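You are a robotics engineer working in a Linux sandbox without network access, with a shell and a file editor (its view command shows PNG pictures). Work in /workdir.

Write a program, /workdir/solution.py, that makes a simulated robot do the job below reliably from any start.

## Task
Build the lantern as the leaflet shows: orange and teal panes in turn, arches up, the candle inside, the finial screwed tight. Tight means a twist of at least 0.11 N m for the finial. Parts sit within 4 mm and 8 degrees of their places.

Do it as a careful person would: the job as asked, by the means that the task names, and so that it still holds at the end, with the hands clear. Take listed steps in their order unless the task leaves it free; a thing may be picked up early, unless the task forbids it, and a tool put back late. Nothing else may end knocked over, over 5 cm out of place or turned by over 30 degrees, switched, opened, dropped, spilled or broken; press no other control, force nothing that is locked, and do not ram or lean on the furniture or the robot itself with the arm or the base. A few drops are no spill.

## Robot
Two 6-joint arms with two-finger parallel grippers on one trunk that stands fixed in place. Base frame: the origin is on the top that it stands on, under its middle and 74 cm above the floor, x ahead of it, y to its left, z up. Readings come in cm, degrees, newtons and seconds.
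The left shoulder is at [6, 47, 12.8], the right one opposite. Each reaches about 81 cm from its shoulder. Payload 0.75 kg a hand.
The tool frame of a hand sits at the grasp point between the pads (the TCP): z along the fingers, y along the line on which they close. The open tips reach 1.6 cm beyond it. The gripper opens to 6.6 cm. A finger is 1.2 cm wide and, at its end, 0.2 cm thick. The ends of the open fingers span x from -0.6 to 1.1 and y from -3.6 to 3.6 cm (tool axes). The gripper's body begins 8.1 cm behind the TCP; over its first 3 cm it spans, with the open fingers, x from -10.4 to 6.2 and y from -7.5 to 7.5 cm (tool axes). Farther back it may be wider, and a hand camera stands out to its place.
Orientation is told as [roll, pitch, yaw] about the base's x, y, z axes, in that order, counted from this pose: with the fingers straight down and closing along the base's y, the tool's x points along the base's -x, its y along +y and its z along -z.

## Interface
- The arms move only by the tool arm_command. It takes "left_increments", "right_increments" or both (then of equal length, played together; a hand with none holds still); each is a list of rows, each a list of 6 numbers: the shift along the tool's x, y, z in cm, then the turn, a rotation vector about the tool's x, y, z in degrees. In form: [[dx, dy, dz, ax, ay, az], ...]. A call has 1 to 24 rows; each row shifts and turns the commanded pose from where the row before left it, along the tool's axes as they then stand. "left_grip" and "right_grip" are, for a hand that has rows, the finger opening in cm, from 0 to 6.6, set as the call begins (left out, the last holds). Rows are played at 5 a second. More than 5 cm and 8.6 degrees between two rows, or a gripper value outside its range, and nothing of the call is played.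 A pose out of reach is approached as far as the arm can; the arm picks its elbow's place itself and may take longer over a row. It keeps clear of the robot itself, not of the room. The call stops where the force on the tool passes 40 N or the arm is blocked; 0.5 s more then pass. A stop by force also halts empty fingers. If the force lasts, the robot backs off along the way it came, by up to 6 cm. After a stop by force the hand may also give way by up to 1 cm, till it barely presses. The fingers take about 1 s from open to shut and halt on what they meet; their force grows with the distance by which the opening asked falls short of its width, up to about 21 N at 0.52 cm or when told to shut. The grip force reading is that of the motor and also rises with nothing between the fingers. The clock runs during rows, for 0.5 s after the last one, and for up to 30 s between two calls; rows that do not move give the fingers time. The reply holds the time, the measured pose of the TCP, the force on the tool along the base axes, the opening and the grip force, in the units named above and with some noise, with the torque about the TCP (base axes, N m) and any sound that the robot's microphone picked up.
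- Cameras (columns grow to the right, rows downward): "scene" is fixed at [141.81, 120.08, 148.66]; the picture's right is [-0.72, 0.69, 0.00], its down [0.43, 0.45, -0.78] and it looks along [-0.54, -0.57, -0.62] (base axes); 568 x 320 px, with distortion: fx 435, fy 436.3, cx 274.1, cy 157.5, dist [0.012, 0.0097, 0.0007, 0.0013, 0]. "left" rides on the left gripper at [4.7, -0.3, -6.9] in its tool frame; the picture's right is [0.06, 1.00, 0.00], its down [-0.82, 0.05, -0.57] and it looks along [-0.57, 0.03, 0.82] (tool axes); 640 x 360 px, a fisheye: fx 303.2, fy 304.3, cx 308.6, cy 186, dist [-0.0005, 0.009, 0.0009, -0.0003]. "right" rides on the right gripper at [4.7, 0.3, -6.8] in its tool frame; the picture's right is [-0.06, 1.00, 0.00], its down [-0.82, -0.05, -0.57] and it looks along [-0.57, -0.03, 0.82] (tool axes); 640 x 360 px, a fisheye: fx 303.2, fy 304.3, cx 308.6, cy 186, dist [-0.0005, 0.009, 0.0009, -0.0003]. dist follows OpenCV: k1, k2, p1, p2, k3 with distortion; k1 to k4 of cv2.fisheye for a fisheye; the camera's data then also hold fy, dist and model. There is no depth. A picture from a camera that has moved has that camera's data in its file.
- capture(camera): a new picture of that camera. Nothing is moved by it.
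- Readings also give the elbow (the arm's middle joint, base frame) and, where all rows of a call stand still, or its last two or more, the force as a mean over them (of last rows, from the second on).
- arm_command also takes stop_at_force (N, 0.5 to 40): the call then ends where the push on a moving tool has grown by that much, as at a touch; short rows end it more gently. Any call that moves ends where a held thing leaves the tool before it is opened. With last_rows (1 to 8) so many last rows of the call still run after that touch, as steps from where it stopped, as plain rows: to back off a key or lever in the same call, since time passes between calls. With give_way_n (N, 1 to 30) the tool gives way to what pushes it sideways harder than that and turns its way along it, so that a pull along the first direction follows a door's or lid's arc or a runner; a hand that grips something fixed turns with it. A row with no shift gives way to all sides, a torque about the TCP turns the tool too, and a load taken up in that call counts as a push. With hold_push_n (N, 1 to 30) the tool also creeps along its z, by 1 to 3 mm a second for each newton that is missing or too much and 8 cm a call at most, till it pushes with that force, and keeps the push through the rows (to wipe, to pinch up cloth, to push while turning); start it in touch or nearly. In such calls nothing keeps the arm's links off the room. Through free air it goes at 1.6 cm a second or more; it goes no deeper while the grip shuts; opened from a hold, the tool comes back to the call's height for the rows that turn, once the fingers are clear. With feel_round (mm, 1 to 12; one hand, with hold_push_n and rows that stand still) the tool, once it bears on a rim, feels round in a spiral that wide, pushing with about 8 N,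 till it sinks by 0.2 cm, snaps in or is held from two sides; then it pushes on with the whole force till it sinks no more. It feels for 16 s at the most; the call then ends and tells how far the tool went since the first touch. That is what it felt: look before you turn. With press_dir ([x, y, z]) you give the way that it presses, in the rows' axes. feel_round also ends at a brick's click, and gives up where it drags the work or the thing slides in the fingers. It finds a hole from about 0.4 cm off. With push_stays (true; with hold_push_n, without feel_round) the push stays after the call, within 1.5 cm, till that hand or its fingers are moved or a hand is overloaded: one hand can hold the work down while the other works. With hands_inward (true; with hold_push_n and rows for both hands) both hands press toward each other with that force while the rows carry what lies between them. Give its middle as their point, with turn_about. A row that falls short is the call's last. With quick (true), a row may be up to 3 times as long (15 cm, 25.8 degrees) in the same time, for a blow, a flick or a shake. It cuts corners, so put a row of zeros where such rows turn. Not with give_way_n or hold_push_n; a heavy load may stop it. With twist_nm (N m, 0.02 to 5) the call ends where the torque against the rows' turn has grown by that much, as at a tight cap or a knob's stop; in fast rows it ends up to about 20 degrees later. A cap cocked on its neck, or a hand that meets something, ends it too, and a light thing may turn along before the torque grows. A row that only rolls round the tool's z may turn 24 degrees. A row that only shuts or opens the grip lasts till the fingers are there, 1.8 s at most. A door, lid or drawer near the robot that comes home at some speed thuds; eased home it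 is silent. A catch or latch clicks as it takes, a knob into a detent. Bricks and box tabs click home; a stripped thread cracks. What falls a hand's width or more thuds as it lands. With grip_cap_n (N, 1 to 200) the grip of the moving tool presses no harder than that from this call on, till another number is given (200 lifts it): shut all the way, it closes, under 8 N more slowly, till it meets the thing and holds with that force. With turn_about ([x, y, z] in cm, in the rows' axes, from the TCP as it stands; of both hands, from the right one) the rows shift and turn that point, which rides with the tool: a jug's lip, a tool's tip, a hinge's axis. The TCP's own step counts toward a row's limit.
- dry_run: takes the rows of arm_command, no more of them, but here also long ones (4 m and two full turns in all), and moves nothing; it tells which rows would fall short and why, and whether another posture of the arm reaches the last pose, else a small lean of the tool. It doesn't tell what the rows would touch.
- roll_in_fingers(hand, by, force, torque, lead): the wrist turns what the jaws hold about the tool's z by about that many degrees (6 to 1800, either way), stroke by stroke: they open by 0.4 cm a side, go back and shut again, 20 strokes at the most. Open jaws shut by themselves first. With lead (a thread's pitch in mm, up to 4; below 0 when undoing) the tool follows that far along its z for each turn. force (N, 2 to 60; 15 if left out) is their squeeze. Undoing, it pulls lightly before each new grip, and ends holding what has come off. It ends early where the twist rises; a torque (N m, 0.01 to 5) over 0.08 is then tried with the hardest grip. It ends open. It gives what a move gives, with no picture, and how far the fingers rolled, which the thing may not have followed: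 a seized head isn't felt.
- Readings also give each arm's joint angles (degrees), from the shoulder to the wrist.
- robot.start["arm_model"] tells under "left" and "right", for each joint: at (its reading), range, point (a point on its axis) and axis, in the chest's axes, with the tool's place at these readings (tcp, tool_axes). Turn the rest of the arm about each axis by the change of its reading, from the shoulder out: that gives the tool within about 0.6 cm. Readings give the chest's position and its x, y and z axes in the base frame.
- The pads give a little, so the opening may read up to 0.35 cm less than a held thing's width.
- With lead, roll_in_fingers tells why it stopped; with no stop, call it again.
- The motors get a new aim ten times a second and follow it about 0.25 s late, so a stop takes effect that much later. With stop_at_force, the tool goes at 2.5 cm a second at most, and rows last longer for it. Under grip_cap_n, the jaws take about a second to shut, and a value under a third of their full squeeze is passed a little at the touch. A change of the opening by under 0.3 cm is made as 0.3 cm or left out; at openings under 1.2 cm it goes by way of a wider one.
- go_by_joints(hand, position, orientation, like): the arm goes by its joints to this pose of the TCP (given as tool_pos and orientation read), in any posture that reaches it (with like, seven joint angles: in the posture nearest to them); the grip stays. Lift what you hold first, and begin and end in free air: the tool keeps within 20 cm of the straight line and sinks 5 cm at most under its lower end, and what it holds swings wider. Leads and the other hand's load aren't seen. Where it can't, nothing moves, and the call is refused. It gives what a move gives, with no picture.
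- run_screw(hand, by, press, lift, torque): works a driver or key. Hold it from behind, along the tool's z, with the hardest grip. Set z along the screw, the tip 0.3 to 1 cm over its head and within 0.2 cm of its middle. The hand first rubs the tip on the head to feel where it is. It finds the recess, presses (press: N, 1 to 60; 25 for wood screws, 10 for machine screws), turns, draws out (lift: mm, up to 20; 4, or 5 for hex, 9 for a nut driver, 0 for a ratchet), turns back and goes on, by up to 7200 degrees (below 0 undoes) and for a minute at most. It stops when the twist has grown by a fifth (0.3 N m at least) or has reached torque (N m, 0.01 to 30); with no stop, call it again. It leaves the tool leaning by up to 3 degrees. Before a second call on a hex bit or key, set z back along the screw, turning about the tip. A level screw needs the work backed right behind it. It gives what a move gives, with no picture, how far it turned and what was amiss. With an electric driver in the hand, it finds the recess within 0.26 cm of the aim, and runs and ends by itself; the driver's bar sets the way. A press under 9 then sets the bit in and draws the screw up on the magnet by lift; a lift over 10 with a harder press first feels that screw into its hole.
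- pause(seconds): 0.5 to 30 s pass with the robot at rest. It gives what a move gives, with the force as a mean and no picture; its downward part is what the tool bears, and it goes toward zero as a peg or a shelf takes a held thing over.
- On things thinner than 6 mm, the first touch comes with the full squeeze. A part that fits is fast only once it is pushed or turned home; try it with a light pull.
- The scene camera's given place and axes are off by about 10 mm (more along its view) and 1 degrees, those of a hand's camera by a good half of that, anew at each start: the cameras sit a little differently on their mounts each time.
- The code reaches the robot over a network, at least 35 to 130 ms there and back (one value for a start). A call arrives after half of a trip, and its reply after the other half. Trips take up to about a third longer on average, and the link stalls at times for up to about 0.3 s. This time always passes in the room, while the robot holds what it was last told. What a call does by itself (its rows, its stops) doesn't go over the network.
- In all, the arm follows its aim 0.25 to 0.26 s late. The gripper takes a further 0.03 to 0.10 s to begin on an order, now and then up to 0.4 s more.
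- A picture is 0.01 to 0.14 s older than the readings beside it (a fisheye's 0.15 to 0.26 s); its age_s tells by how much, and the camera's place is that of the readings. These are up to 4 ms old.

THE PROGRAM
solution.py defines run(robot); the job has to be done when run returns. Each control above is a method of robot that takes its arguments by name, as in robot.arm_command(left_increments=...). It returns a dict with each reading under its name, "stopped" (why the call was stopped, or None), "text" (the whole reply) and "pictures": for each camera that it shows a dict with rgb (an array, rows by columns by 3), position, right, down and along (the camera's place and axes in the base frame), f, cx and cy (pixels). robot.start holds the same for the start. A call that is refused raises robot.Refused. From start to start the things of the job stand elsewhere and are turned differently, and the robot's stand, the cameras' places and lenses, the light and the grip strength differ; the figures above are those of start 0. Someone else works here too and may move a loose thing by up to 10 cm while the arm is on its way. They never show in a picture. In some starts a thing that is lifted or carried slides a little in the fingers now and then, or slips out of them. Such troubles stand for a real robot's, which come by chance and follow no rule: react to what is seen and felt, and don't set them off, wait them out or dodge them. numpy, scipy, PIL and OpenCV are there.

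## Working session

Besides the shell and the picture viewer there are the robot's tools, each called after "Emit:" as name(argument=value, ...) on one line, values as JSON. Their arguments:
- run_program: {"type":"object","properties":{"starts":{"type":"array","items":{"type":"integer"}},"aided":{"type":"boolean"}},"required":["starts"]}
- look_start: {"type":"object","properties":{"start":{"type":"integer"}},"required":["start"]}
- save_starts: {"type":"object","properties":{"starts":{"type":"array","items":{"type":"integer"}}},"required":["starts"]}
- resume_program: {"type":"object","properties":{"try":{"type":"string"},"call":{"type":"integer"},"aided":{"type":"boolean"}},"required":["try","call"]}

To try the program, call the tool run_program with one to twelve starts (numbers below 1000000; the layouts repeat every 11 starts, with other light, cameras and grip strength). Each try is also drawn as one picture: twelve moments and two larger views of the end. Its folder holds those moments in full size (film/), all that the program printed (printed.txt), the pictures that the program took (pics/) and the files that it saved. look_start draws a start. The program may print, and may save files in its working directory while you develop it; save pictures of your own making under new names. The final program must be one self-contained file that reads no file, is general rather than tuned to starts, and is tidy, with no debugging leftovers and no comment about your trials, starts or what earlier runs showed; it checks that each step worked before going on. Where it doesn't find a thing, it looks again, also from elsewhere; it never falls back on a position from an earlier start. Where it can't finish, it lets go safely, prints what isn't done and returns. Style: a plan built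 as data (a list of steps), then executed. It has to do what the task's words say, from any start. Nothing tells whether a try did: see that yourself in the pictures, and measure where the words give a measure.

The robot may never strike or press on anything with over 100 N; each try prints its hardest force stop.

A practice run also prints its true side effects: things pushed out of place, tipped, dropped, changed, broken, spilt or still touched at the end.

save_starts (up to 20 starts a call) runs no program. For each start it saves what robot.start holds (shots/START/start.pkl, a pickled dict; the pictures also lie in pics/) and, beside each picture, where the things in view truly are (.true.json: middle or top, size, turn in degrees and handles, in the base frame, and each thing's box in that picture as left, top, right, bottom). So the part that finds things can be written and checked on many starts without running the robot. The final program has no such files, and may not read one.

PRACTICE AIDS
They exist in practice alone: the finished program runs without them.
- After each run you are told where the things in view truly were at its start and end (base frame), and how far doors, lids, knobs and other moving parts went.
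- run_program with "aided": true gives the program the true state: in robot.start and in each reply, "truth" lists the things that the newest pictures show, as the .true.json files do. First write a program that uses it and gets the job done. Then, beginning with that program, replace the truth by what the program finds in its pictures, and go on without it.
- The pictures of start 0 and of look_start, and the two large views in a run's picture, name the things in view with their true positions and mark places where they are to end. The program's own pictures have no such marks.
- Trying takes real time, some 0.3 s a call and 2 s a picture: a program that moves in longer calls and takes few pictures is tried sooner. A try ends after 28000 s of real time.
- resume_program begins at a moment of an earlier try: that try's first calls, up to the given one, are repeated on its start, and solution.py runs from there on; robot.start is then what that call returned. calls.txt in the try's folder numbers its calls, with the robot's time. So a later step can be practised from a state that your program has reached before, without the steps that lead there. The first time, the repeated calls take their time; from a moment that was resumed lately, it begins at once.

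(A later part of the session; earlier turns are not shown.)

View /workdir/tmp/scenes.png

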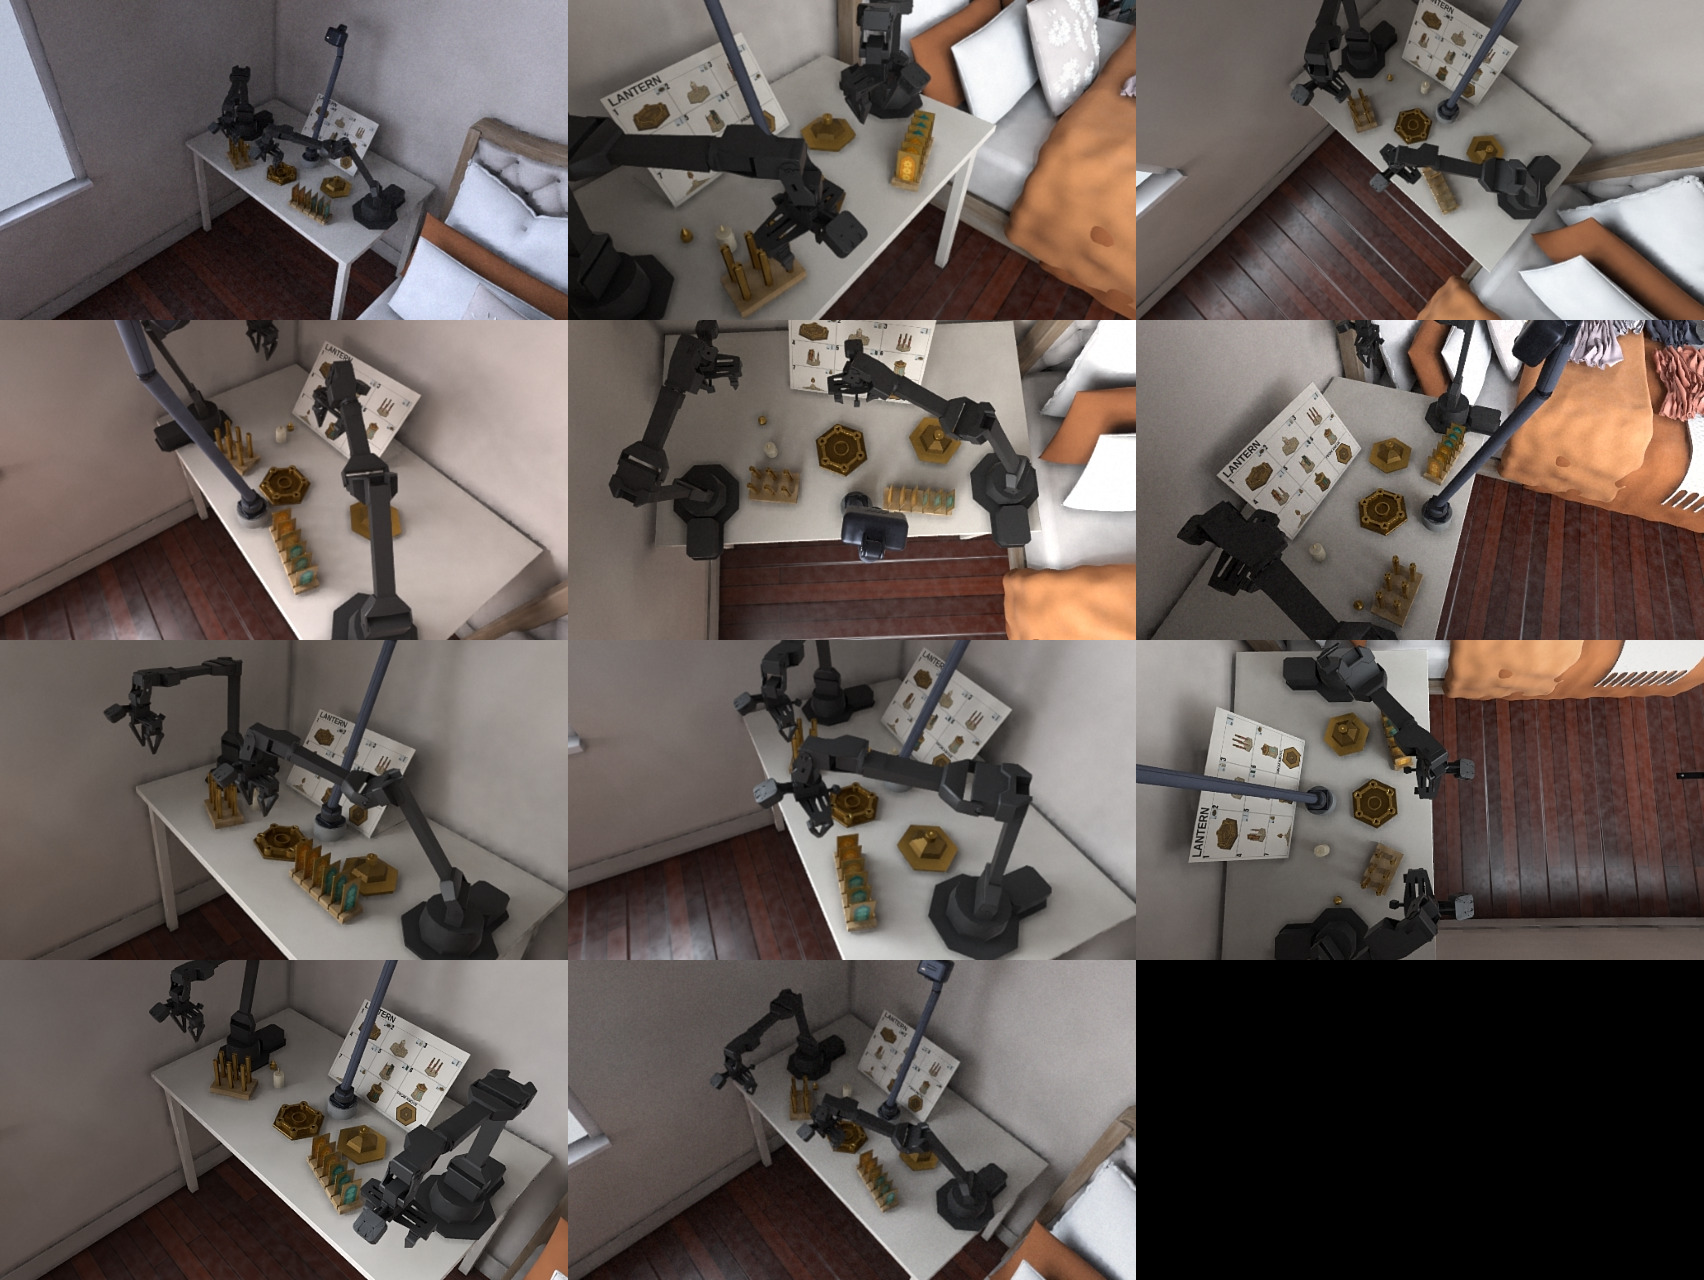

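```bash
cd /workdir; mkdir -p dev; cat > dev/lib0.py <<'EOF'
import numpy as np, time, pickle, cv2
from scipy.spatial.transform import Rotation as Rot
R0 = np.diag([-1.0, 1.0, -1.0])
def rpy(r, p, y):
    return Rot.from_euler('xyz', [r, p, y], degrees=True).as_matrix() @ R0
def to_rpy(R):
    return Rot.from_matrix(R @ R0).as_euler('xyz', degrees=True)
class Arm:
    def __init__(s, robot, side):
        s.robot, s.side = robot, side
        s.last = robot.start
        s.p, s.R = s.read()
    def read(s, r=None):
        r = r or s.last
        return np.array(r[s.side + '_tool_pos'], float), rpy(*r[s.side + '_orientation'])
    def rows(s, p, R, step=4.0, ang=8.0):
        p = np.array(p, float)
        rv = Rot.from_matrix(s.R.T @ R).as_rotvec()
        n = int(max(1, np.ceil(np.linalg.norm(p - s.p) / step), np.ceil(np.degrees(np.linalg.norm(rv)) / ang)))
        out = []; Rc = s.R.copy(); d = (p - s.p) / n
        for i in range(n):
            out.append(list(Rc.T @ d) + list(np.degrees(rv / n)))
            Rc = Rc @ Rot.from_rotvec(rv / n).as_matrix()
        return [[float(v) for v in r] for r in out]
    def go(s, p, R=None, grip=None, still=0, step=4.0, **kw):
        R = s.R if R is None else R
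        rows = s.rows(p, R, step) + [[0.0] * 6] * still
        while rows:
            a = {s.side + '_increments': rows[:24]}; rows = rows[24:]
            if grip is not None: a[s.side + '_grip'] = grip
            t = time.time()
            s.last = s.robot.arm_command(**a, **kw)
        s.p, s.R = np.array(p, float), R
        mp, mR = s.read()
        print('%s go %s %s -> err %s %s F %s w %.2f stop %s pics %s (%.1fs)' % (s.side[0], np.round(s.p, 1), np.round(to_rpy(R), 0), np.round(mp - s.p, 2), np.round(Rot.from_matrix(mR @ R.T).as_rotvec(degrees=True), 1), s.last[s.side + '_wrist_force'], s.last[s.side + '_gripper_width'], s.last['stopped'], list(s.last.get('pictures', {})), time.time() - t))
        return s.last
LOG = []
def snap(robot, cam, name):
    t = time.time()
    r = robot.capture(camera=cam)
    p = r['pictures'][cam]
    LOG.append((name, r))
    cv2.imwrite('v_%s.png' % name, p['rgb'][:, :, ::-1])
    return r
def dump():
    pickle.dump(LOG, open('log.pkl', 'wb'))
EOF
cat > dev/e1.py <<'EOF'
def run(robot):
    L, R = Arm(robot, 'left'), Arm(robot, 'right')
    print([a for a in dir(robot) if not a.startswith('_')])
    print(robot.start.get('truth'))
    r = R.go([28, 0, 28], rpy(0, -20, 0), still=2)
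    print(r['text']); print(r.keys())
    r = snap(robot, 'right', 'leaf1'); print(r['text']); print(r.keys()); print(r.get('truth'))
    for i, (y, z, x) in enumerate([(8, 24, 40), (-8, 24, 40), (8, 14, 34), (-8, 14, 34)]):
        R.go([x, y - 2, z], rpy(0, -20, 0), still=2); snap(robot, 'right', 'leaf%d' % (i + 2))
    R.go([28, 0, 24], rpy(0, 0, 0), still=2)
    R.go([19, 3, 10], rpy(0, 20, 0), still=2); snap(robot, 'right', 'base1')
    R.go([19, 3, 6], rpy(0, 0, 0), still=2); snap(robot, 'right', 'base2')
    R.go([20, -5, 20], rpy(0, 0, 0), still=2)
    R.go([20, -26, 13], rpy(0, 0, 0), still=2); snap(robot, 'right', 'roof1')
    R.go([12, -18, 20], rpy(0, 0, 90), still=2)
    R.go([2, -18, 16], rpy(0, 0, 90), still=2); snap(robot, 'right', 'pane1')
    R.go([2.7, -10, 14], rpy(0, 0, 90), still=2); snap(robot, 'right', 'pane2')
    L.go([20, 28, 25], rpy(0, 0, -60), still=2)
    L.go([10, 24, 18], rpy(0, 0, -60), still=2); snap(robot, 'left', 'post1')
    L.go([11.3, 29, 15.5], rpy(0, 0, -97), still=2); snap(robot, 'left', 'post2')
    L.go([15, 28, 20], rpy(0, 0, -50), still=2)
    L.go([22, 27, 12], rpy(0, 0, 0), still=2); snap(robot, 'left', 'candle1')
    L.go([32, 29, 7], rpy(0, 0, 0), still=2); snap(robot, 'left', 'finial1')
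    dump()
EOF
cat dev/lib0.py dev/e1.py > solution.py
```

```text
(no output)
```

Emit:
run_program(starts=[4], aided=true)

```text
start 4: the program ran to its end; ended at 40 s after 33 calls; force stops 0; side effects: none; picture: runs/003_start4/film.png
truly, at the start (base frame, cm): lantern base middle [19.5, 3.9, 1.3], turned -113.0 degrees; lantern post middle [6.3, 30.7, 7.1], turned -7.0 degrees; orange pane middle [2.7, -10.3, 5.9], turned -7.0 degrees; lantern post middle [5.6, 25.7, 7.1], turned -7.0 degrees; orange pane middle [2.2, -13.9, 5.9], turned -7.0 degrees; lantern post middle [5.0, 20.8, 7.1], turned -7.0 degrees; orange pane middle [1.8, -17.4, 5.9], turned -7.0 degrees; lantern post middle [11.3, 30.1, 7.1], turned -7.0 degrees; teal pane middle [1.3, -21.0, 5.9], turned -7.0 degrees; lantern post middle [10.6, 25.1, 7.1], turned -7.0 degrees; teal pane middle [0.8, -24.6, 5.9], turned -7.0 degrees; lantern post middle [10.0, 20.1, 7.1], turned -7.0 degrees; teal pane middle [0.4, -28.2, 5.9], turned -7.0 degrees; battery candle middle [19.7, 26.3, 3.9], turned -114.0 degrees; lantern roof middle [21.1, -26.4, 4.1], turned -100.0 degrees; finial middle [30.4, 29.3, 1.9], turned -112.0 degrees
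truly, at the end (base frame, cm): lantern base middle [19.5, 3.9, 1.3], turned -113.0 degrees; lantern post middle [6.3, 30.7, 7.1], turned -7.0 degrees; orange pane middle [2.7, -10.3, 5.9], turned -7.0 degrees; lantern post middle [5.6, 25.7, 7.1], turned -7.0 degrees; orange pane middle [2.2, -13.9, 5.9], turned -7.0 degrees; lantern post middle [5.0, 20.8, 7.1], turned -7.0 degrees; orange pane middle [1.8, -17.4, 5.9], turned -7.0 degrees; lantern post middle [11.3, 30.1, 7.1], turned -7.0 degrees; teal pane middle [1.3, -21.0, 5.9], turned -7.0 degrees; lantern post middle [10.6, 25.1, 7.1], turned -7.0 degrees; teal pane middle [0.8, -24.6, 5.9], turned -7.0 degrees; lantern post middle [10.0, 20.1, 7.1], turned -7.0 degrees; teal pane middle [0.4, -28.2, 5.9], turned -7.0 degrees; battery candle middle [19.7, 26.3, 3.9], turned -114.0 degrees; lantern roof middle [21.1, -26.4, 4.1], turned -100.0 degrees; finial middle [30.4, 29.3, 1.9], turned -112.0 degrees
': 'finial', 'centre': [30.4, 29.3, 1.9], 'size': [2.7, 2.7, 3.8], 'yaw': -112.0, 'tilt': 0, 'foot_top_z': [0.0, 3.8]}]
r go [40.  6. 24.] [  0. -20.   0.] -> err [-10.56  -5.27   3.67] [ 0.4 -0.3 -0.1] F [-2.9, -5.6, -1.8] w 6.60 stop None pics [] (0.3s)
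r go [ 40. -10.  24.] [  0. -20.   0.] -> err [-10.4   -5.3    3.15] [-0.4  0.1 -0.2] F [5.0, 10.6, 4.0] w 6.60 stop None pics [] (0.9s)
r go [34.  6. 14.] [  0. -20.   0.] -> err [-10.59  -5.51   3.66] [ 0.2 -0.3  0.3] F [-2.8, -13.3, -2.2] w 6.60 stop None pics [] (0.8s)
r go [ 34. -10.  14.] [  0. -20.   0.] -> err [-10.68  -5.24   3.16] [-0.3  0.  -0.3] F [3.2, 10.1, 1.9] w 6.60 stop None pics [] (0.7s)
r go [28.  0. 24.] [0. 0. 0.] -> err [-10.39  -5.47   3.75] [ 0.4 -0.7 -0.1] F [-2.9, -12.8, -7.5] w 6.60 stop None pics [] (0.7s)
r go [19.  3. 10.] [ 0. 20.  0.] -> err [-10.22  -5.34   3.85] [ 0.4 -0.7 -0.3] F [0.2, 0.8, 4.0] w 6.60 stop None pics [] (0.9s)
r go [19.  3.  6.] [0. 0. 0.] -> err [-10.37  -5.16   3.89] [ 0.7 -0.1  0.4] F [0.1, 1.2, 4.2] w 6.60 stop None pics [] (0.6s)
r go [20. -5. 20.] [0. 0. 0.] -> err [-10.67  -5.24   2.73] [-0.7 -0.4 -0.2] F [-1.0, 1.6, -4.1] w 6.60 stop None pics [] (0.8s)
r go [ 20. -26.  13.] [0. 0. 0.] -> err [-10.41  -5.1    3.42] [ 0.9 -0.6 -0.1] F [0.6, 6.6, 1.0] w 6.60 stop None pics [] (1.0s)
r go [ 12. -18.  20.] [ 0.  0. 90.] -> err [-10.52  -5.62   3.17] [ 0.4 -0.7 -0.4] F [2.1, -5.5, -5.0] w 6.60 stop None pics [] (1.3s)
r go [  2. -18.  16.] [ 0.  0. 90.] -> err [-10.37  -5.63   3.25] [ 0.3 -1.1 -0. ] F [3.2, -4.5, -0.2] w 6.60 stop None pics [] (0.8s)
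r go [  2.7 -10.   14. ] [ 0.  0. 90.] -> err [-10.47  -5.65   3.27] [-0.  -1.1  0. ] F [3.3, -7.2, -1.8] w 6.60 stop None pics [] (0.7s)
l go [20. 28. 25.] [  0.   0. -60.] -> err [ 0.14  0.06 -0.07] [ 0.4 -0.   0.3] F [4.3, -5.8, 5.6] w 6.60 stop None pics [] (1.1s)
l go [10. 24. 18.] [  0.   0. -60.] -> err [ 0.15 -0.02  0.15] [ 0.  -0.4  0. ] F [0.7, -1.4, 5.6] w 6.60 stop None pics [] (1.0s)
l go [11.3 29.  15.5] [  0.   0. -97.] -> err [ 0.05 -0.02 -0.08] [ 0.3 -0.5 -0. ] F [0.5, -7.3, 3.2] w 6.60 stop None pics [] (0.8s)
l go [15. 28. 20.] [  0.   0. -50.] -> err [ 0.03  0.2  -0.21] [ 0.3 -0.4 -0.3] F [-1.9, 5.2, -5.3] w 6.60 stop None pics [] (1.0s)
l go [22. 27. 12.] [0. 0. 0.] -> err [ 0.07 -0.01  0.19] [ 0.2 -0.4 -0.2] F [-2.2, 1.3, 2.7] w 6.60 stop None pics [] (1.2s)
l go [32. 29.  7.] [0. 0. 0.] -> err [-0.23  0.08 -0.01] [ 0.4  0.1 -0.1] F [-6.7, 4.0, 0.8] w 6.60 stop None pics [] (0.7s)
```

```bash
cd /workdir; ls runs/003_start4 runs/003_start4/*/; cut -c1-400 runs/003_start4/printed.txt | head -70; head -8 runs/003_start4/calls.txt | cut -c1-300
```

```text
runs/003_start4:
calls.txt
film
film.png
log.pkl
pics
printed.txt
solution.py
v_base1.png
v_base2.png
v_candle1.png
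v_finial1.png
v_leaf1.png
v_leaf2.png
v_leaf3.png
v_leaf4.png
v_leaf5.png
v_pane1.png
v_pane2.png
v_post1.png
v_post2.png
v_roof1.png

runs/003_start4/film/:
00_0s.png
01_5s.png
02_5s.png
03_11s.png
04_17s.png
05_17s.png
06_23s.png
07_23s.png
08_29s.png
09_36s.png
10_36s.png
11_40s.png

runs/003_start4/pics/:
000_left.json
000_left.png
000_right.json
000_right.png
000_scene.json
000_scene.png
002_right.json
002_right.png
004_right.json
004_right.png
006_right.json
006_right.png
009_right.json
009_right.png
011_right.json
011_right.png
015_right.json
015_right.png
017_right.json
017_right.png
021_right.json
021_right.png
025_right.json
025_right.png
027_right.json
027_right.png
031_left.json
031_left.png
033_left.json
033_left.png
037_left.json
037_left.png
039_left.json
039_left.png
['Refused', 'start']
[{'name': 'lantern base', 'centre': [19.5, 3.9, 1.3], 'size': [18.0, 15.6, 2.6], 'yaw': -113.0, 'tilt': 0, 'foot_top_z': [0.0, 2.6]}, {'name': 'lantern post', 'centre': [6.3, 30.7, 7.1], 'size': [1.8, 1.8, 12.7], 'yaw': -7.0, 'tilt': 0, 'foot_top_z': [0.7, 13.4]}, {'name': 'orange pane', 'centre': [2.7, -10.3, 5.9], 'size': [5.7, 0.3, 10.8], 'yaw': -7.0, 'tilt': 0, 'foot_top_z': [0.5, 11.3]}, {'na
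r go [28.  0. 28.] [  0. -20.   0.] -> err [ 0.04  0.34 -0.97] [-0.8  0.4 -0. ] F [2.7, 11.1, 2.4] w 6.60 stop None pics [] (0.4s)
time: 1.6
left_tool_pos: [29.61, 34.56, 30.84]
left_orientation: [0.2, 0.7, -0.1]
left_wrist_force: [-2.2, -0.1, -2.3]
left_mean force: [-2.73, 0.65, -3.07]
left_torque: [0.0, -0.23, 0.02]
left_gripper_width: 6.6
left_grip_force: 0.1
left_joint angles: [27.7, -15.2, 0.0, 90.7, 0.2, 105.2, 27.5]
left_elbow: [4.1, 48.0, 43.31]
right_tool_pos: [28.04, 0.34, 27.03]
right_orientation: [-0.9, -19.6, 0.3]
right_wrist_force: [2.7, 11.1, 2.4]
right_mean force: [2.29, 6.57, 0.48]
right_torque: [-0.26, 0.22, -0.04]
right_gripper_width: 6.6
right_grip_force: 0.0
right_joint angles: [72.1, 37.2, 0.0, 27.7, -20.0, 108.6, 64.5]
right_elbow: [12.98, -25.2, 33.1]
right joints allow a turn about the tool's z of: [110.0, -240.0]
chest position: [-0.01, 0.0, 12.79]
chest axes: [[1.0, 0.0, 0.0], [0.0, 1.0, 0.0], [0.0, 0.0, 1.0]]
dict_keys(['stopped', 'text', 'time', 'left_tool_pos', 'left_orientation', 'left_wrist_force', 'left_mean force', 'left_torque', 'left_gripper_width', 'left_grip_force', 'left_joint angles', 'left_elbow', 'right_tool_pos', 'right_orientation', 'right_wrist_force', 'right_mean force', 'right_torque', 'right_gripper_width', 'right_grip_force', 'right_joint angles', 'right_elbow', "right joints allow
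taken
dict_keys(['stopped', 'text', 'taken', 'truth', 'pictures'])
[{'name': 'lantern base', 'centre': [19.5, 3.9, 1.3], 'size': [18.0, 15.6, 2.6], 'yaw': -113.0, 'tilt': 0, 'foot_top_z': [0.0, 2.6]}, {'name': 'lantern post', 'centre': [6.3, 30.7, 7.1], 'size': [1.8, 1.8, 12.7], 'yaw': -7.0, 'tilt': 0, 'foot_top_z': [0.7, 13.4]}, {'name': 'orange pane', 'centre': [2.7, -10.3, 5.9], 'size': [5.7, 0.3, 10.8], 'yaw': -7.0, 'tilt': 0, 'foot_top_z': [0.5, 11.3]}, {'na
r go [40.  6. 24.] [  0. -20.   0.] -> err [-10.56  -5.27   3.67] [ 0.4 -0.3 -0.1] F [-2.9, -5.6, -1.8] w 6.60 stop None pics [] (0.3s)
r go [ 40. -10.  24.] [  0. -20.   0.] -> err [-10.4   -5.3    3.15] [-0.4  0.1 -0.2] F [5.0, 10.6, 4.0] w 6.60 stop None pics [] (0.9s)
r go [34.  6. 14.] [  0. -20.   0.] -> err [-10.59  -5.51   3.66] [ 0.2 -0.3  0.3] F [-2.8, -13.3, -2.2] w 6.60 stop None pics [] (0.8s)
r go [ 34. -10.  14.] [  0. -20.   0.] -> err [-10.68  -5.24   3.16] [-0.3  0.  -0.3] F [3.2, 10.1, 1.9] w 6.60 stop None pics [] (0.7s)
r go [28.  0. 24.] [0. 0. 0.] -> err [-10.39  -5.47   3.75] [ 0.4 -0.7 -0.1] F [-2.9, -12.8, -7.5] w 6.60 stop None pics [] (0.7s)
r go [19.  3. 10.] [ 0. 20.  0.] -> err [-10.22  -5.34   3.85] [ 0.4 -0.7 -0.3] F [0.2, 0.8, 4.0] w 6.60 stop None pics [] (0.9s)
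r go [19.  3.  6.] [0. 0. 0.] -> err [-10.37  -5.16   3.89] [ 0.7 -0.1  0.4] F [0.1, 1.2, 4.2] w 6.60 stop None pics [] (0.6s)
r go [20. -5. 20.] [0. 0. 0.] -> err [-10.67  -5.24   2.73] [-0.7 -0.4 -0.2] F [-1.0, 1.6, -4.1] w 6.60 stop None pics [] (0.8s)
r go [ 20. -26.  13.] [0. 0. 0.] -> err [-10.41  -5.1    3.42] [ 0.9 -0.6 -0.1] F [0.6, 6.6, 1.0] w 6.60 stop None pics [] (1.0s)
r go [ 12. -18.  20.] [ 0.  0. 90.] -> err [-10.52  -5.62   3.17] [ 0.4 -0.7 -0.4] F [2.1, -5.5, -5.0] w 6.60 stop None pics [] (1.3s)
r go [  2. -18.  16.] [ 0.  0. 90.] -> err [-10.37  -5.63   3.25] [ 0.3 -1.1 -0. ] F [3.2, -4.5, -0.2] w 6.60 stop None pics [] (0.8s)
r go [  2.7 -10.   14. ] [ 0.  0. 90.] -> err [-10.47  -5.65   3.27] [-0.  -1.1  0. ] F [3.3, -7.2, -1.8] w 6.60 stop None pics [] (0.7s)
l go [20. 28. 25.] [  0.   0. -60.] -> err [ 0.14  0.06 -0.07] [ 0.4 -0.   0.3] F [4.3, -5.8, 5.6] w 6.60 stop None pics [] (1.1s)
l go [10. 24. 18.] [  0.   0. -60.] -> err [ 0.15 -0.02  0.15] [ 0.  -0.4  0. ] F [0.7, -1.4, 5.6] w 6.60 stop None pics [] (1.0s)
l go [11.3 29.  15.5] [  0.   0. -97.] -> err [ 0.05 -0.02 -0.08] [ 0.3 -0.5 -0. ] F [0.5, -7.3, 3.2] w 6.60 stop None pics [] (0.8s)
l go [15. 28. 20.] [  0.   0. -50.] -> err [ 0.03  0.2  -0.21] [ 0.3 -0.4 -0.3] F [-1.9, 5.2, -5.3] w 6.60 stop None pics [] (1.0s)
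l go [22. 27. 12.] [0. 0. 0.] -> err [ 0.07 -0.01  0.19] [ 0.2 -0.4 -0.2] F [-2.2, 1.3, 2.7] w 6.60 stop None pics [] (1.2s)
l go [32. 29.  7.] [0. 0. 0.] -> err [-0.23  0.08 -0.01] [ 0.4  0.1 -0.1] F [-6.7, 4.0, 0.8] w 6.60 stop None pics [] (0.7s)
1 1.6 s arm_command
2 1.8 s capture
3 2.6 s arm_command
4 2.8 s capture
5 5.0 s arm_command
6 5.1 s capture
7 7.2 s arm_command
8 7.3 s capture
```

```bash
cd /workdir; cat > dev/mont.py <<'EOF'
import sys, cv2, numpy as np
out, cols, sc = sys.argv[1], int(sys.argv[2]), float(sys.argv[3])
ims = []
for f in sys.argv[4:]:
    crop = None
    if '@' in f:
        f, c = f.split('@'); crop = list(map(int, c.split(',')))
    im = cv2.imread(f)
    if crop: im = im[crop[1]:crop[3], crop[0]:crop[2]]
    im = cv2.resize(im, None, fx=sc, fy=sc, interpolation=cv2.INTER_CUBIC if sc > 1 else cv2.INTER_AREA)
    cv2.putText(im, f.split('/')[-1][:-4], (3, 12), 0, 0.4, (0, 255, 0), 1)
    ims.append(im)
h = max(i.shape[0] for i in ims); w = max(i.shape[1] for i in ims)
ims = [cv2.copyMakeBorder(i, 0, h - i.shape[0], 0, w - i.shape[1], 0) for i in ims]
while len(ims) % cols: ims.append(np.zeros_like(ims[0]))
cv2.imwrite(out, np.vstack([np.hstack(ims[i:i + cols]) for i in range(0, len(ims), cols)]))
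EOF
cd runs/003_start4; python3 ../../dev/mont.py ../../tmp/m.png 2 1 v_leaf1.png v_leaf4.png v_post1.png v_post2.png v_candle1.png v_finial1.png v_base2.png v_roof1.png
```

```text
(no output)
```

View /workdir/tmp/m.png

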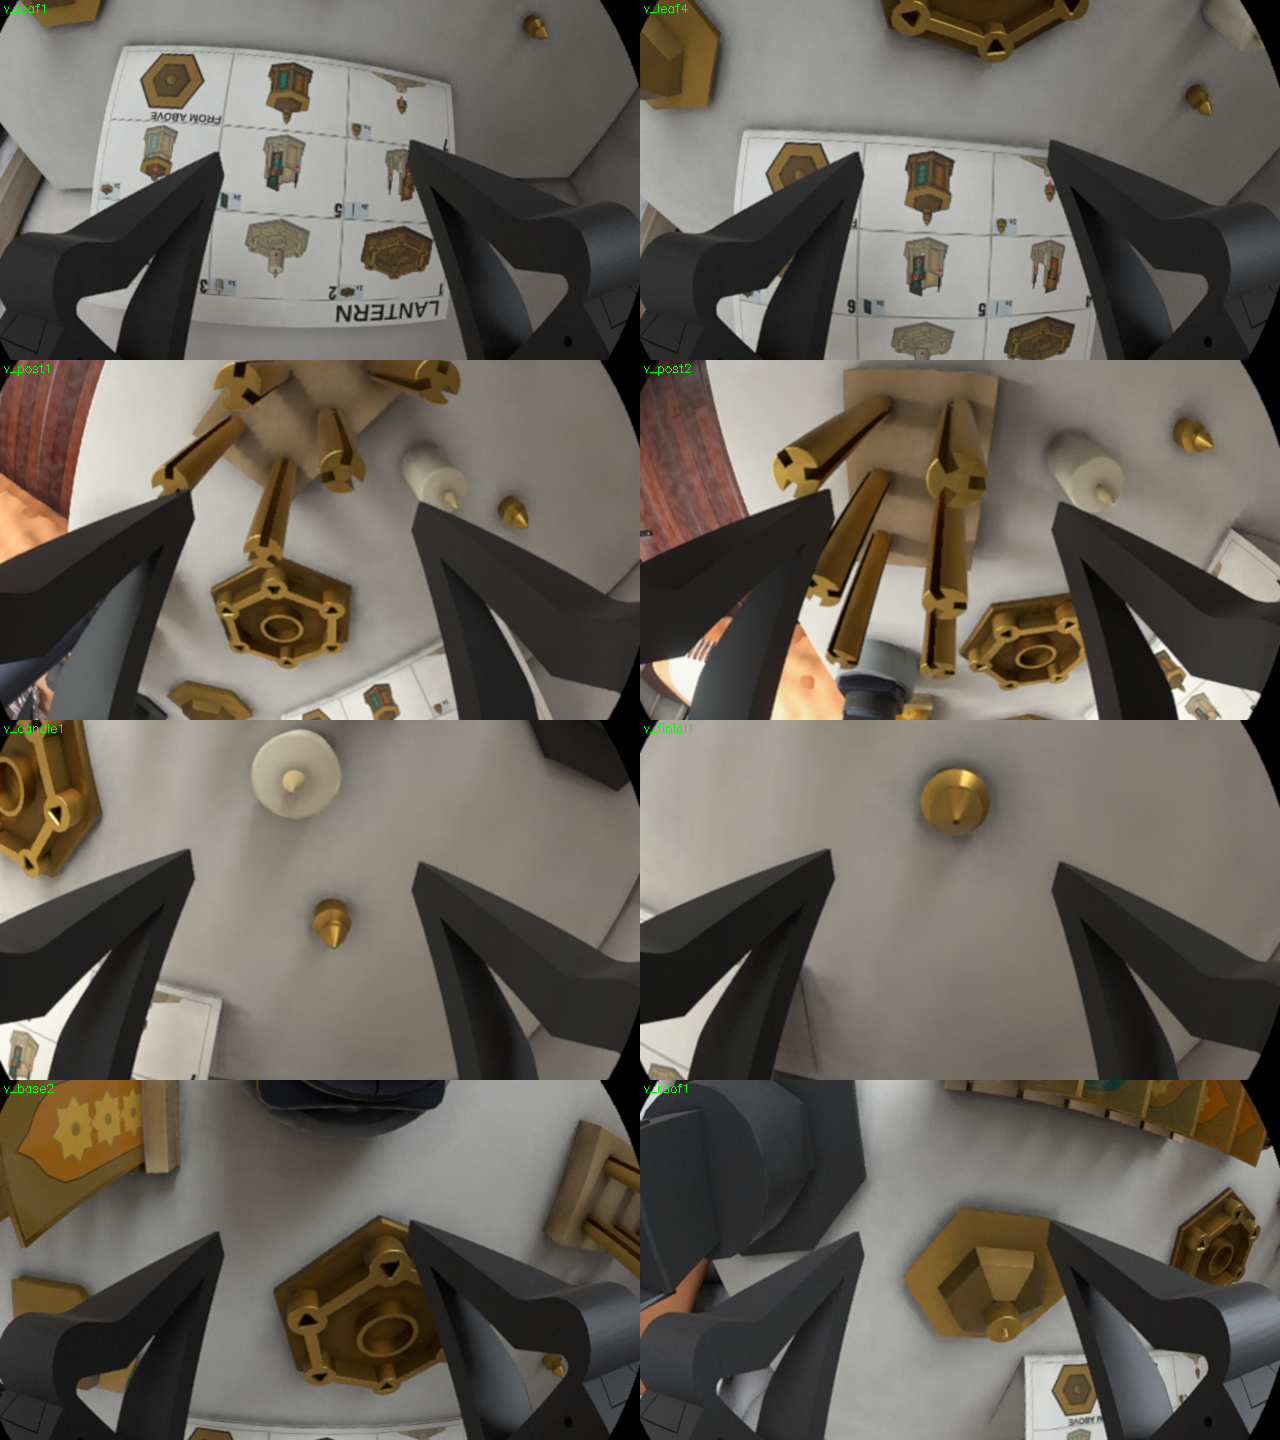

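```bash
cd /workdir; cat > dev/kin_test.py <<'EOF'
import pickle, numpy as np
from scipy.spatial.transform import Rotation as Rot
exec(open('dev/lib0.py').read())
for s in [0,4,9]:
    d=pickle.load(open(f'shots/{s}/start.pkl','rb'))
    for side in ['left','right']:
        m=d['arm_model'][side]
        at=np.array(m['at']);P=np.array(m['point']);A=np.array(m['axis'])
        # zero config
        q=-at
        R=np.eye(3);t=np.zeros(3)
        pts=[];axs=[]
        for i in range(7):
            pts.append(R@P[i]+t);axs.append(R@A[i])
            if i==2: continue
            Ri=Rot.from_rotvec(np.radians(q[i])*A[i]/np.linalg.norm(A[i])).as_matrix()
            t=R@(P[i]-Ri@P[i])+t;R=R@Ri
        print(s,side)
        if s==0:
            for p,a in zip(pts,axs): print('  ',np.round(p,2),np.round(a,3))
        print('  tcp',np.round(R@np.array(m['tcp'])+t,2), np.round(R@np.array(m['tool_axes']).T,3).T.tolist(), m['range'])
EOF
python3 dev/kin_test.py
```

```text
0 left
   [ 6.  47.  -4.8] [ 0.  0. -1.]
   [ 6. 47.  0.] [-0.  1.  0.]
   [ 6. 47.  0.] [0. 0. 0.]
   [11.96 47.   30.01] [-0.  1. -0.]
   [11.96 47.   50.  ] [-0.  0. -1.]
   [11.96 47.   60.  ] [-0.  1.  0.]
   [11.96 47.   70.47] [-0.  0. -1.]
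  tcp [11.96 47.01 79.97] [[1.0, -0.001, 0.001], [0.001, 1.0, 0.0], [-0.001, -0.0, 1.0]] [[-175.0, 175.0], [-104.0, 70.0], [0.0, 0.0], [2.0, 178.0], [-175.0, 175.0], [-105.0, 126.0], [-175.0, 175.0]]
0 right
   [  6.  -47.   -4.8] [0. 0. 1.]
   [  6. -47.  -0.] [0. 1. 0.]
   [  6. -47.  -0.] [0. 0. 0.]
   [ 11.96 -47.    30.  ] [ 0.  1. -0.]
   [ 11.95 -47.    50.  ] [ 0. -0.  1.]
   [ 11.95 -47.    60.  ] [ 0.  1. -0.]
   [ 11.95 -47.    70.47] [ 0. -0.  1.]
  tcp [ 11.95 -47.    79.97] [[1.0, 0.001, 0.001], [-0.001, 1.0, 0.0], [-0.001, -0.0, 1.0]] [[-175.0, 175.0], [-104.0, 70.0], [0.0, 0.0], [2.0, 178.0], [-175.0, 175.0], [-105.0, 126.0], [-175.0, 175.0]]
4 left
  tcp [11.96 47.   79.98] [[1.0, -0.001, 0.001], [0.001, 1.0, 0.0], [-0.001, -0.0, 1.0]] [[-175.0, 175.0], [-104.0, 70.0], [0.0, 0.0], [2.0, 178.0], [-175.0, 175.0], [-105.0, 126.0], [-175.0, 175.0]]
4 right
  tcp [ 11.95 -47.01  79.98] [[1.0, 0.001, 0.001], [-0.001, 1.0, -0.0], [-0.001, 0.0, 1.0]] [[-175.0, 175.0], [-104.0, 70.0], [0.0, 0.0], [2.0, 178.0], [-175.0, 175.0], [-105.0, 126.0], [-175.0, 175.0]]
9 left
  tcp [11.93 46.99 79.97] [[1.0, -0.001, 0.001], [0.001, 1.0, 0.0], [-0.001, -0.0, 1.0]] [[-175.0, 175.0], [-104.0, 70.0], [0.0, 0.0], [2.0, 178.0], [-175.0, 175.0], [-105.0, 126.0], [-175.0, 175.0]]
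9 right
  tcp [ 11.94 -47.    79.99] [[1.0, 0.001, 0.001], [-0.001, 1.0, 0.0], [-0.001, -0.0, 1.0]] [[-175.0, 175.0], [-104.0, 70.0], [0.0, 0.0], [2.0, 178.0], [-175.0, 175.0], [-105.0, 126.0], [-175.0, 175.0]]
```

```bash
cd /workdir; cat >> dev/lib0.py <<'EOF'
def Rz(a): return Rot.from_euler('z', a, degrees=True).as_matrix()
def Ry(a): return Rot.from_euler('y', a, degrees=True).as_matrix()
def Rx(a): return Rot.from_euler('x', a, degrees=True).as_matrix()
def ik(side, p, R):
    sg = 1 if side == 'right' else -1
    w = np.array(p, float) - 19.97 * R[:, 2] - np.array([6, -47.0 * sg, 12.8])
    az = np.degrees(np.arctan2(w[1], w[0])); r = np.hypot(w[0], w[1]); d = np.hypot(r, w[2])
    a, b = np.hypot(5.96, 30), 30.0
    if d > a + b - 0.05: return None
    off = np.degrees(np.arctan2(5.96, 30))
    el = np.degrees(np.arccos((d * d - a * a - b * b) / (2 * a * b)))
    sh = np.degrees(np.arctan2(r, w[2]) - np.arccos((d * d + a * a - b * b) / (2 * a * d))) - off
    q3 = el + off
    M = (Rz(az) @ Ry(sh + q3)).T @ R
    a4, a5, a6 = Rot.from_matrix(M).as_euler('ZYZ', degrees=True)
    return np.array([sg * az, sh, q3, sg * a4, a5, sg * a6]), d
def ray(pic, uv):
    uv = np.array(uv, float).reshape(-1, 1, 2)
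    K = np.array([[pic['f'], 0, pic['cx']], [0, pic['fy'], pic['cy']], [0, 0, 1]])
    if pic['model'] == 'fisheye': n = cv2.fisheye.undistortPoints(uv, K, np.array(pic['dist'], float))
    else: n = cv2.undistortPoints(uv, K, np.array(pic['dist'], float))
    n = n.reshape(-1, 2)
    d = n[:, :1] * pic['right'] + n[:, 1:] * pic['down'] + pic['along']
    return d / np.linalg.norm(d, axis=1, keepdims=True)
def tri(obs):
    A = np.zeros((3, 3)); b = np.zeros(3)
    for pic, uv in obs:
        d = ray(pic, uv)[0]; M = np.eye(3) - np.outer(d, d); A += M; b += M @ pic['position']
    return np.linalg.solve(A, b)
EOF
cat > tmp/t.py <<'EOF'
exec(open('dev/lib0.py').read())
print(ik('right',[28.04, 0.34, 27.03],rpy(-0.9, -19.6, 0.3)))
print(ik('left',[29.61, 34.56, 30.84],rpy(0.2, 0.7, -0.1)))
print(ik('right',[40,6,24],rpy(0, -20, 0)))
L=dict(pickle.load(open('runs/003_start4/log.pkl','rb')))
a=L['leaf1']['pictures']['right'];b=L['leaf4']['pictures']['right']
print(tri([(a,(125,45)),(b,(103,130))]))
print(tri([(a,(208,285)),(b,(213,310))]))
print(tri([(a,(338,210)),(b,(342,308))]))
print(tri([(a,(289,90)),(b,(284,185))]))
print(tri([(a,(398,252)),(b,(402,340))]))
print(tri([(a,(535,27)),(b,(558,100))]))
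EOF
python3 tmp/t.py
```

```text
(array([ 72.14368081,  37.11968434,  27.80132619, -19.95829236,
       108.54880599,  64.5053846 ]), np.float64(59.95444193760152))
(array([ 27.67473032, -15.1984127 ,  90.73039377,   0.15204853,
       105.18103579,  27.61241243]), np.float64(46.584838400102406))
None
[ 33.62141414 -20.98998115   2.51544435]
[122.41153143 -40.19324816   2.01230398]
[47.95120524  2.45049819 16.21401046]
[40.80244329 -2.47899924  5.55255197]
[51.01374932  8.94167973 19.91687515]
[33.10449017 27.67344664  1.37474516]
```

```bash
cd /workdir; cat > dev/e2.py <<'EOF'
CAM = np.array([4.7, 0, -6.85]); AL = np.array([-0.57, 0, 0.82])
def view(side, T, dist):
    best = None
    for pitch in range(-15, -70, -5):
        for yaw in [0, 10, -10, 20, -20, 30, -30]:
            R = rpy(0, pitch, yaw)
            a = R @ (Ry(8) @ AL)
            p = T - dist * a - R @ CAM
            q = ik(side, p, R)
            if q is None or q[1] > 59.5 or q[0][4] > 120: continue
            c = abs(pitch + 20) + abs(yaw) * 1.2
            if best is None or c < best[0]: best = (c, p, R)
    return best
def run(robot):
    L, R = Arm(robot, 'left'), Arm(robot, 'right')
    rows = [np.array([50.5, 0, 19.5]), np.array([45.5, 0, 12.5]), np.array([40.3, 0, 5.5])]
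    for j, y in [(1, -2.5), (2, -15)]:
        for i, r in enumerate(rows):
            b = view('right', r + [0, y, 0], 17)
            if b is None: print('none', i, j); continue
            R.go(b[1], b[2], still=2); snap(robot, 'right', 'c%d%d' % (i, j))
    R.go([25, -30, 30], rpy(0, 0, 0))
    for j, y in [(0, 10)]:
        for i, r in enumerate(rows):
            b = view('left', r + [0, y, 0], 17)
            if b is None: print('none', i, j); continue
            L.go(b[1], b[2], still=2); snap(robot, 'left', 'c%d%d' % (i, j))
    L.go([25, 30, 30], rpy(0, 0, 0))
    R.go([20, -5, 20], rpy(0, 0, 60), still=2)
    R.go([19.5, 2, 8], rpy(0, 0, 60), still=2); snap(robot, 'right', 'base1')
    R.go([16.5, -3, 5], rpy(0, 0, 60), still=2); snap(robot, 'right', 'base2')
    R.go([16.5, -3, 5], rpy(0, 25, 60), still=2); snap(robot, 'right', 'base3')
    R.go([20, -5, 20], rpy(0, 0, 0), still=2)
    R.go([21, -26, 11], rpy(0, 0, 0), still=2); snap(robot, 'right', 'roof1')
    R.go([21, -26, 11], rpy(0, -25, 90), still=2); snap(robot, 'right', 'roof2')
    R.go([12, -18, 20], rpy(0, 0, 90), still=2)
    R.go([2, -18, 16], rpy(0, 0, 83), still=2); snap(robot, 'right', 'pane1')
    R.go([2.2, -14, 14], rpy(0, 0, -7), still=2); snap(robot, 'right', 'pane2')
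    R.go([2.2, -14, 14], rpy(0, 20, -7), still=2); snap(robot, 'right', 'pane3')
    dump()
EOF
cat dev/lib0.py dev/e2.py > solution.py
```

```text
(no output)
```

Emit:
run_program(starts=[4])

```text
start 4: the program ran to its end; ended at 49 s after 39 calls; force stops 0; side effects: none; picture: runs/004_start4/film.png
truly, at the start (base frame, cm): lantern base middle [19.5, 3.9, 1.3], turned -113.0 degrees; lantern post middle [6.3, 30.7, 7.1], turned -7.0 degrees; orange pane middle [2.7, -10.3, 5.9], turned -7.0 degrees; lantern post middle [5.6, 25.7, 7.1], turned -7.0 degrees; orange pane middle [2.2, -13.9, 5.9], turned -7.0 degrees; lantern post middle [5.0, 20.8, 7.1], turned -7.0 degrees; orange pane middle [1.8, -17.4, 5.9], turned -7.0 degrees; lantern post middle [11.3, 30.1, 7.1], turned -7.0 degrees; teal pane middle [1.3, -21.0, 5.9], turned -7.0 degrees; lantern post middle [10.6, 25.1, 7.1], turned -7.0 degrees; teal pane middle [0.8, -24.6, 5.9], turned -7.0 degrees; lantern post middle [10.0, 20.1, 7.1], turned -7.0 degrees; teal pane middle [0.4, -28.2, 5.9], turned -7.0 degrees; battery candle middle [19.7, 26.3, 3.9], turned -114.0 degrees; lantern roof middle [21.1, -26.4, 4.1], turned -100.0 degrees; finial middle [30.4, 29.3, 1.9], turned -112.0 degrees
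truly, at the end (base frame, cm): lantern base middle [19.5, 3.9, 1.3], turned -113.0 degrees; lantern post middle [6.3, 30.7, 7.1], turned -7.0 degrees; orange pane middle [2.7, -10.3, 5.9], turned -7.0 degrees; lantern post middle [5.6, 25.7, 7.1], turned -7.0 degrees; orange pane middle [2.2, -13.9, 5.9], turned -7.0 degrees; lantern post middle [5.0, 20.8, 7.1], turned -7.0 degrees; orange pane middle [1.8, -17.4, 5.9], turned -7.0 degrees; lantern post middle [11.3, 30.1, 7.1], turned -7.0 degrees; teal pane middle [1.3, -21.0, 5.9], turned -7.0 degrees; lantern post middle [10.6, 25.1, 7.1], turned -7.0 degrees; teal pane middle [0.8, -24.6, 5.9], turned -7.0 degrees; lantern post middle [10.0, 20.1, 7.1], turned -7.0 degrees; teal pane middle [0.4, -28.2, 5.9], turned -7.0 degrees; battery candle middle [19.7, 26.3, 3.9], turned -114.0 degrees; lantern roof middle [21.1, -26.4, 4.1], turned -100.0 degrees; finial middle [30.4, 29.3, 1.9], turned -112.0 degrees
5.   26.3] [  0. -20.   0.] -> err [ 0.19 -0.09 -1.13] [-0.4  1.1 -0.2] F [2.6, 3.0, -5.1] w 6.60 stop None pics [] (0.9s)
r go [ 39.9 -15.   19.3] [  0. -20.   0.] -> err [ 0.15 -0.08 -0.59] [-0.1  0.8 -0. ] F [9.3, 9.4, 1.9] w 6.60 stop None pics [] (0.7s)
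r go [ 34.7 -15.   12.3] [  0. -20.   0.] -> err [ 0.15 -0.1  -0.31] [-0.2  0.6 -0.2] F [6.8, 10.3, -0.4] w 6.60 stop None pics [] (0.6s)
r go [ 25. -30.  30.] [0. 0. 0.] -> err [ 0.19 -0.02 -0.45] [ 0.4  0.2 -0. ] F [1.7, 1.2, -4.8] w 6.60 stop None pics [] (0.8s)
l go [44.9 10.  26.3] [  0. -20.   0.] -> err [-0.07  0.15 -0.08] [ 0.5  0.3 -0.2] F [-12.8, 15.0, -11.0] w 6.60 stop None pics [] (1.0s)
l go [39.9 10.  19.3] [  0. -20.   0.] -> err [ 0.11 -0.06 -0.93] [ 1.4  0.9 -0.1] F [10.5, -14.2, 3.0] w 6.60 stop None pics [] (0.7s)
l go [34.7 10.  12.3] [  0. -20.   0.] -> err [ 0.22 -0.04 -0.85] [1.4 0.7 0. ] F [7.5, -13.1, -0.3] w 6.60 stop None pics [] (0.6s)
l go [25. 30. 30.] [0. 0. 0.] -> err [ 0.13  0.02 -0.3 ] [0.8 0.1 0.1] F [-0.7, 0.4, -6.7] w 6.60 stop None pics [] (0.8s)
r go [20. -5. 20.] [ 0.  0. 60.] -> err [ 0.02 -0.21  0.16] [ 0.1 -0.1 -0.3] F [-3.5, -11.3, -3.6] w 6.60 stop None pics [] (1.3s)
r go [19.5  2.   8. ] [ 0.  0. 60.] -> err [ 0.02 -0.12  0.39] [0.  0.  0.1] F [-2.7, -12.4, -0.7] w 6.60 stop None pics [] (0.8s)
r go [16.5 -3.   5. ] [ 0.  0. 60.] -> err [ 0.1  -0.07 -0.67] [-0.8  0.1  0.1] F [3.9, 12.7, -2.3] w 6.60 stop None pics [] (0.7s)
r go [16.5 -3.   5. ] [ 0. 25. 60.] -> err [-0.02  0.03  0.3 ] [ 0.3 -0.6  0.1] F [-4.9, -14.1, -0.8] w 6.60 stop None pics [] (0.7s)
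r go [20. -5. 20.] [0. 0. 0.] -> err [ 0.    0.09 -0.75] [-1.   0.3  0. ] F [2.9, 5.0, -3.2] w 6.60 stop None pics [] (0.9s)
r go [ 21. -26.  11.] [0. 0. 0.] -> err [ 0.09  0.18 -0.01] [-0.   0.2  0.1] F [4.3, 6.7, 0.4] w 6.60 stop None pics [] (0.9s)
r go [ 21. -26.  11.] [ -0. -25.  90.] -> err [-0.03  0.19  0.13] [ 0.8 -0.4  0.1] F [0.8, 1.3, -1.4] w 6.60 stop None pics [] (1.5s)
r go [ 12. -18.  20.] [ 0.  0. 90.] -> err [ 0.12 -0.24  0.02] [ 0.7 -0.4 -0.1] F [-0.5, -6.6, -4.1] w 6.60 stop None pics [] (0.8s)
r go [  2. -18.  16.] [ 0.  0. 83.] -> err [ 0.14 -0.03  0.54] [ 0.7 -0.7 -0.2] F [0.7, 0.0, 3.7] w 6.60 stop None pics [] (0.7s)
r go [  2.2 -14.   14. ] [ 0.  0. -7.] -> err [ 0.19 -0.24 -0.04] [ 0.2 -0.7  0.3] F [0.9, -3.3, -0.6] w 6.60 stop None pics [] (1.3s)
r go [  2.2 -14.   14. ] [ 0. 20. -7.] -> err [ 0.15  0.03 -0.26] [-0.3 -0.7  0.3] F [1.5, 7.0, 1.8] w 6.60 stop None pics [] (0.7s)
```

```bash
cd /workdir; cat > tmp/t.py <<'EOF'
exec(open('dev/lib0.py').read())
def project(pic,P):
    P=np.asarray(P,float).reshape(-1,3)-pic['position']
    c=np.stack([P@pic['right'],P@pic['down'],P@pic['along']],1)
    r=np.hypot(c[:,0],c[:,1])+1e-12;th=np.arctan2(r,c[:,2]);k=pic['dist']
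    td=th*(1+k[0]*th**2+k[1]*th**4+k[2]*th**6+k[3]*th**8)
    return np.stack([pic['cx']+pic['f']*td*c[:,0]/r,pic['cy']+pic['fy']*td*c[:,1]/r],1)
L=dict(pickle.load(open('runs/004_start4/log.pkl','rb')))
rows=[]
for i in range(3):
    row=[]
    for j in range(3):
        r=L['c%d%d'%(i,j)]['pictures']; pic=list(r.values())[0]
        im=pic['rgb'][::-1,::-1,::-1]
        im=im[85:335,185:465]
        row.append(cv2.resize(im,None,fx=1.8,fy=1.8,interpolation=cv2.INTER_CUBIC))
    rows.append(np.hstack(row))
cv2.imwrite('tmp/m.png',np.vstack(rows))
EOF
python3 tmp/t.py
```

```text
(no output)
```

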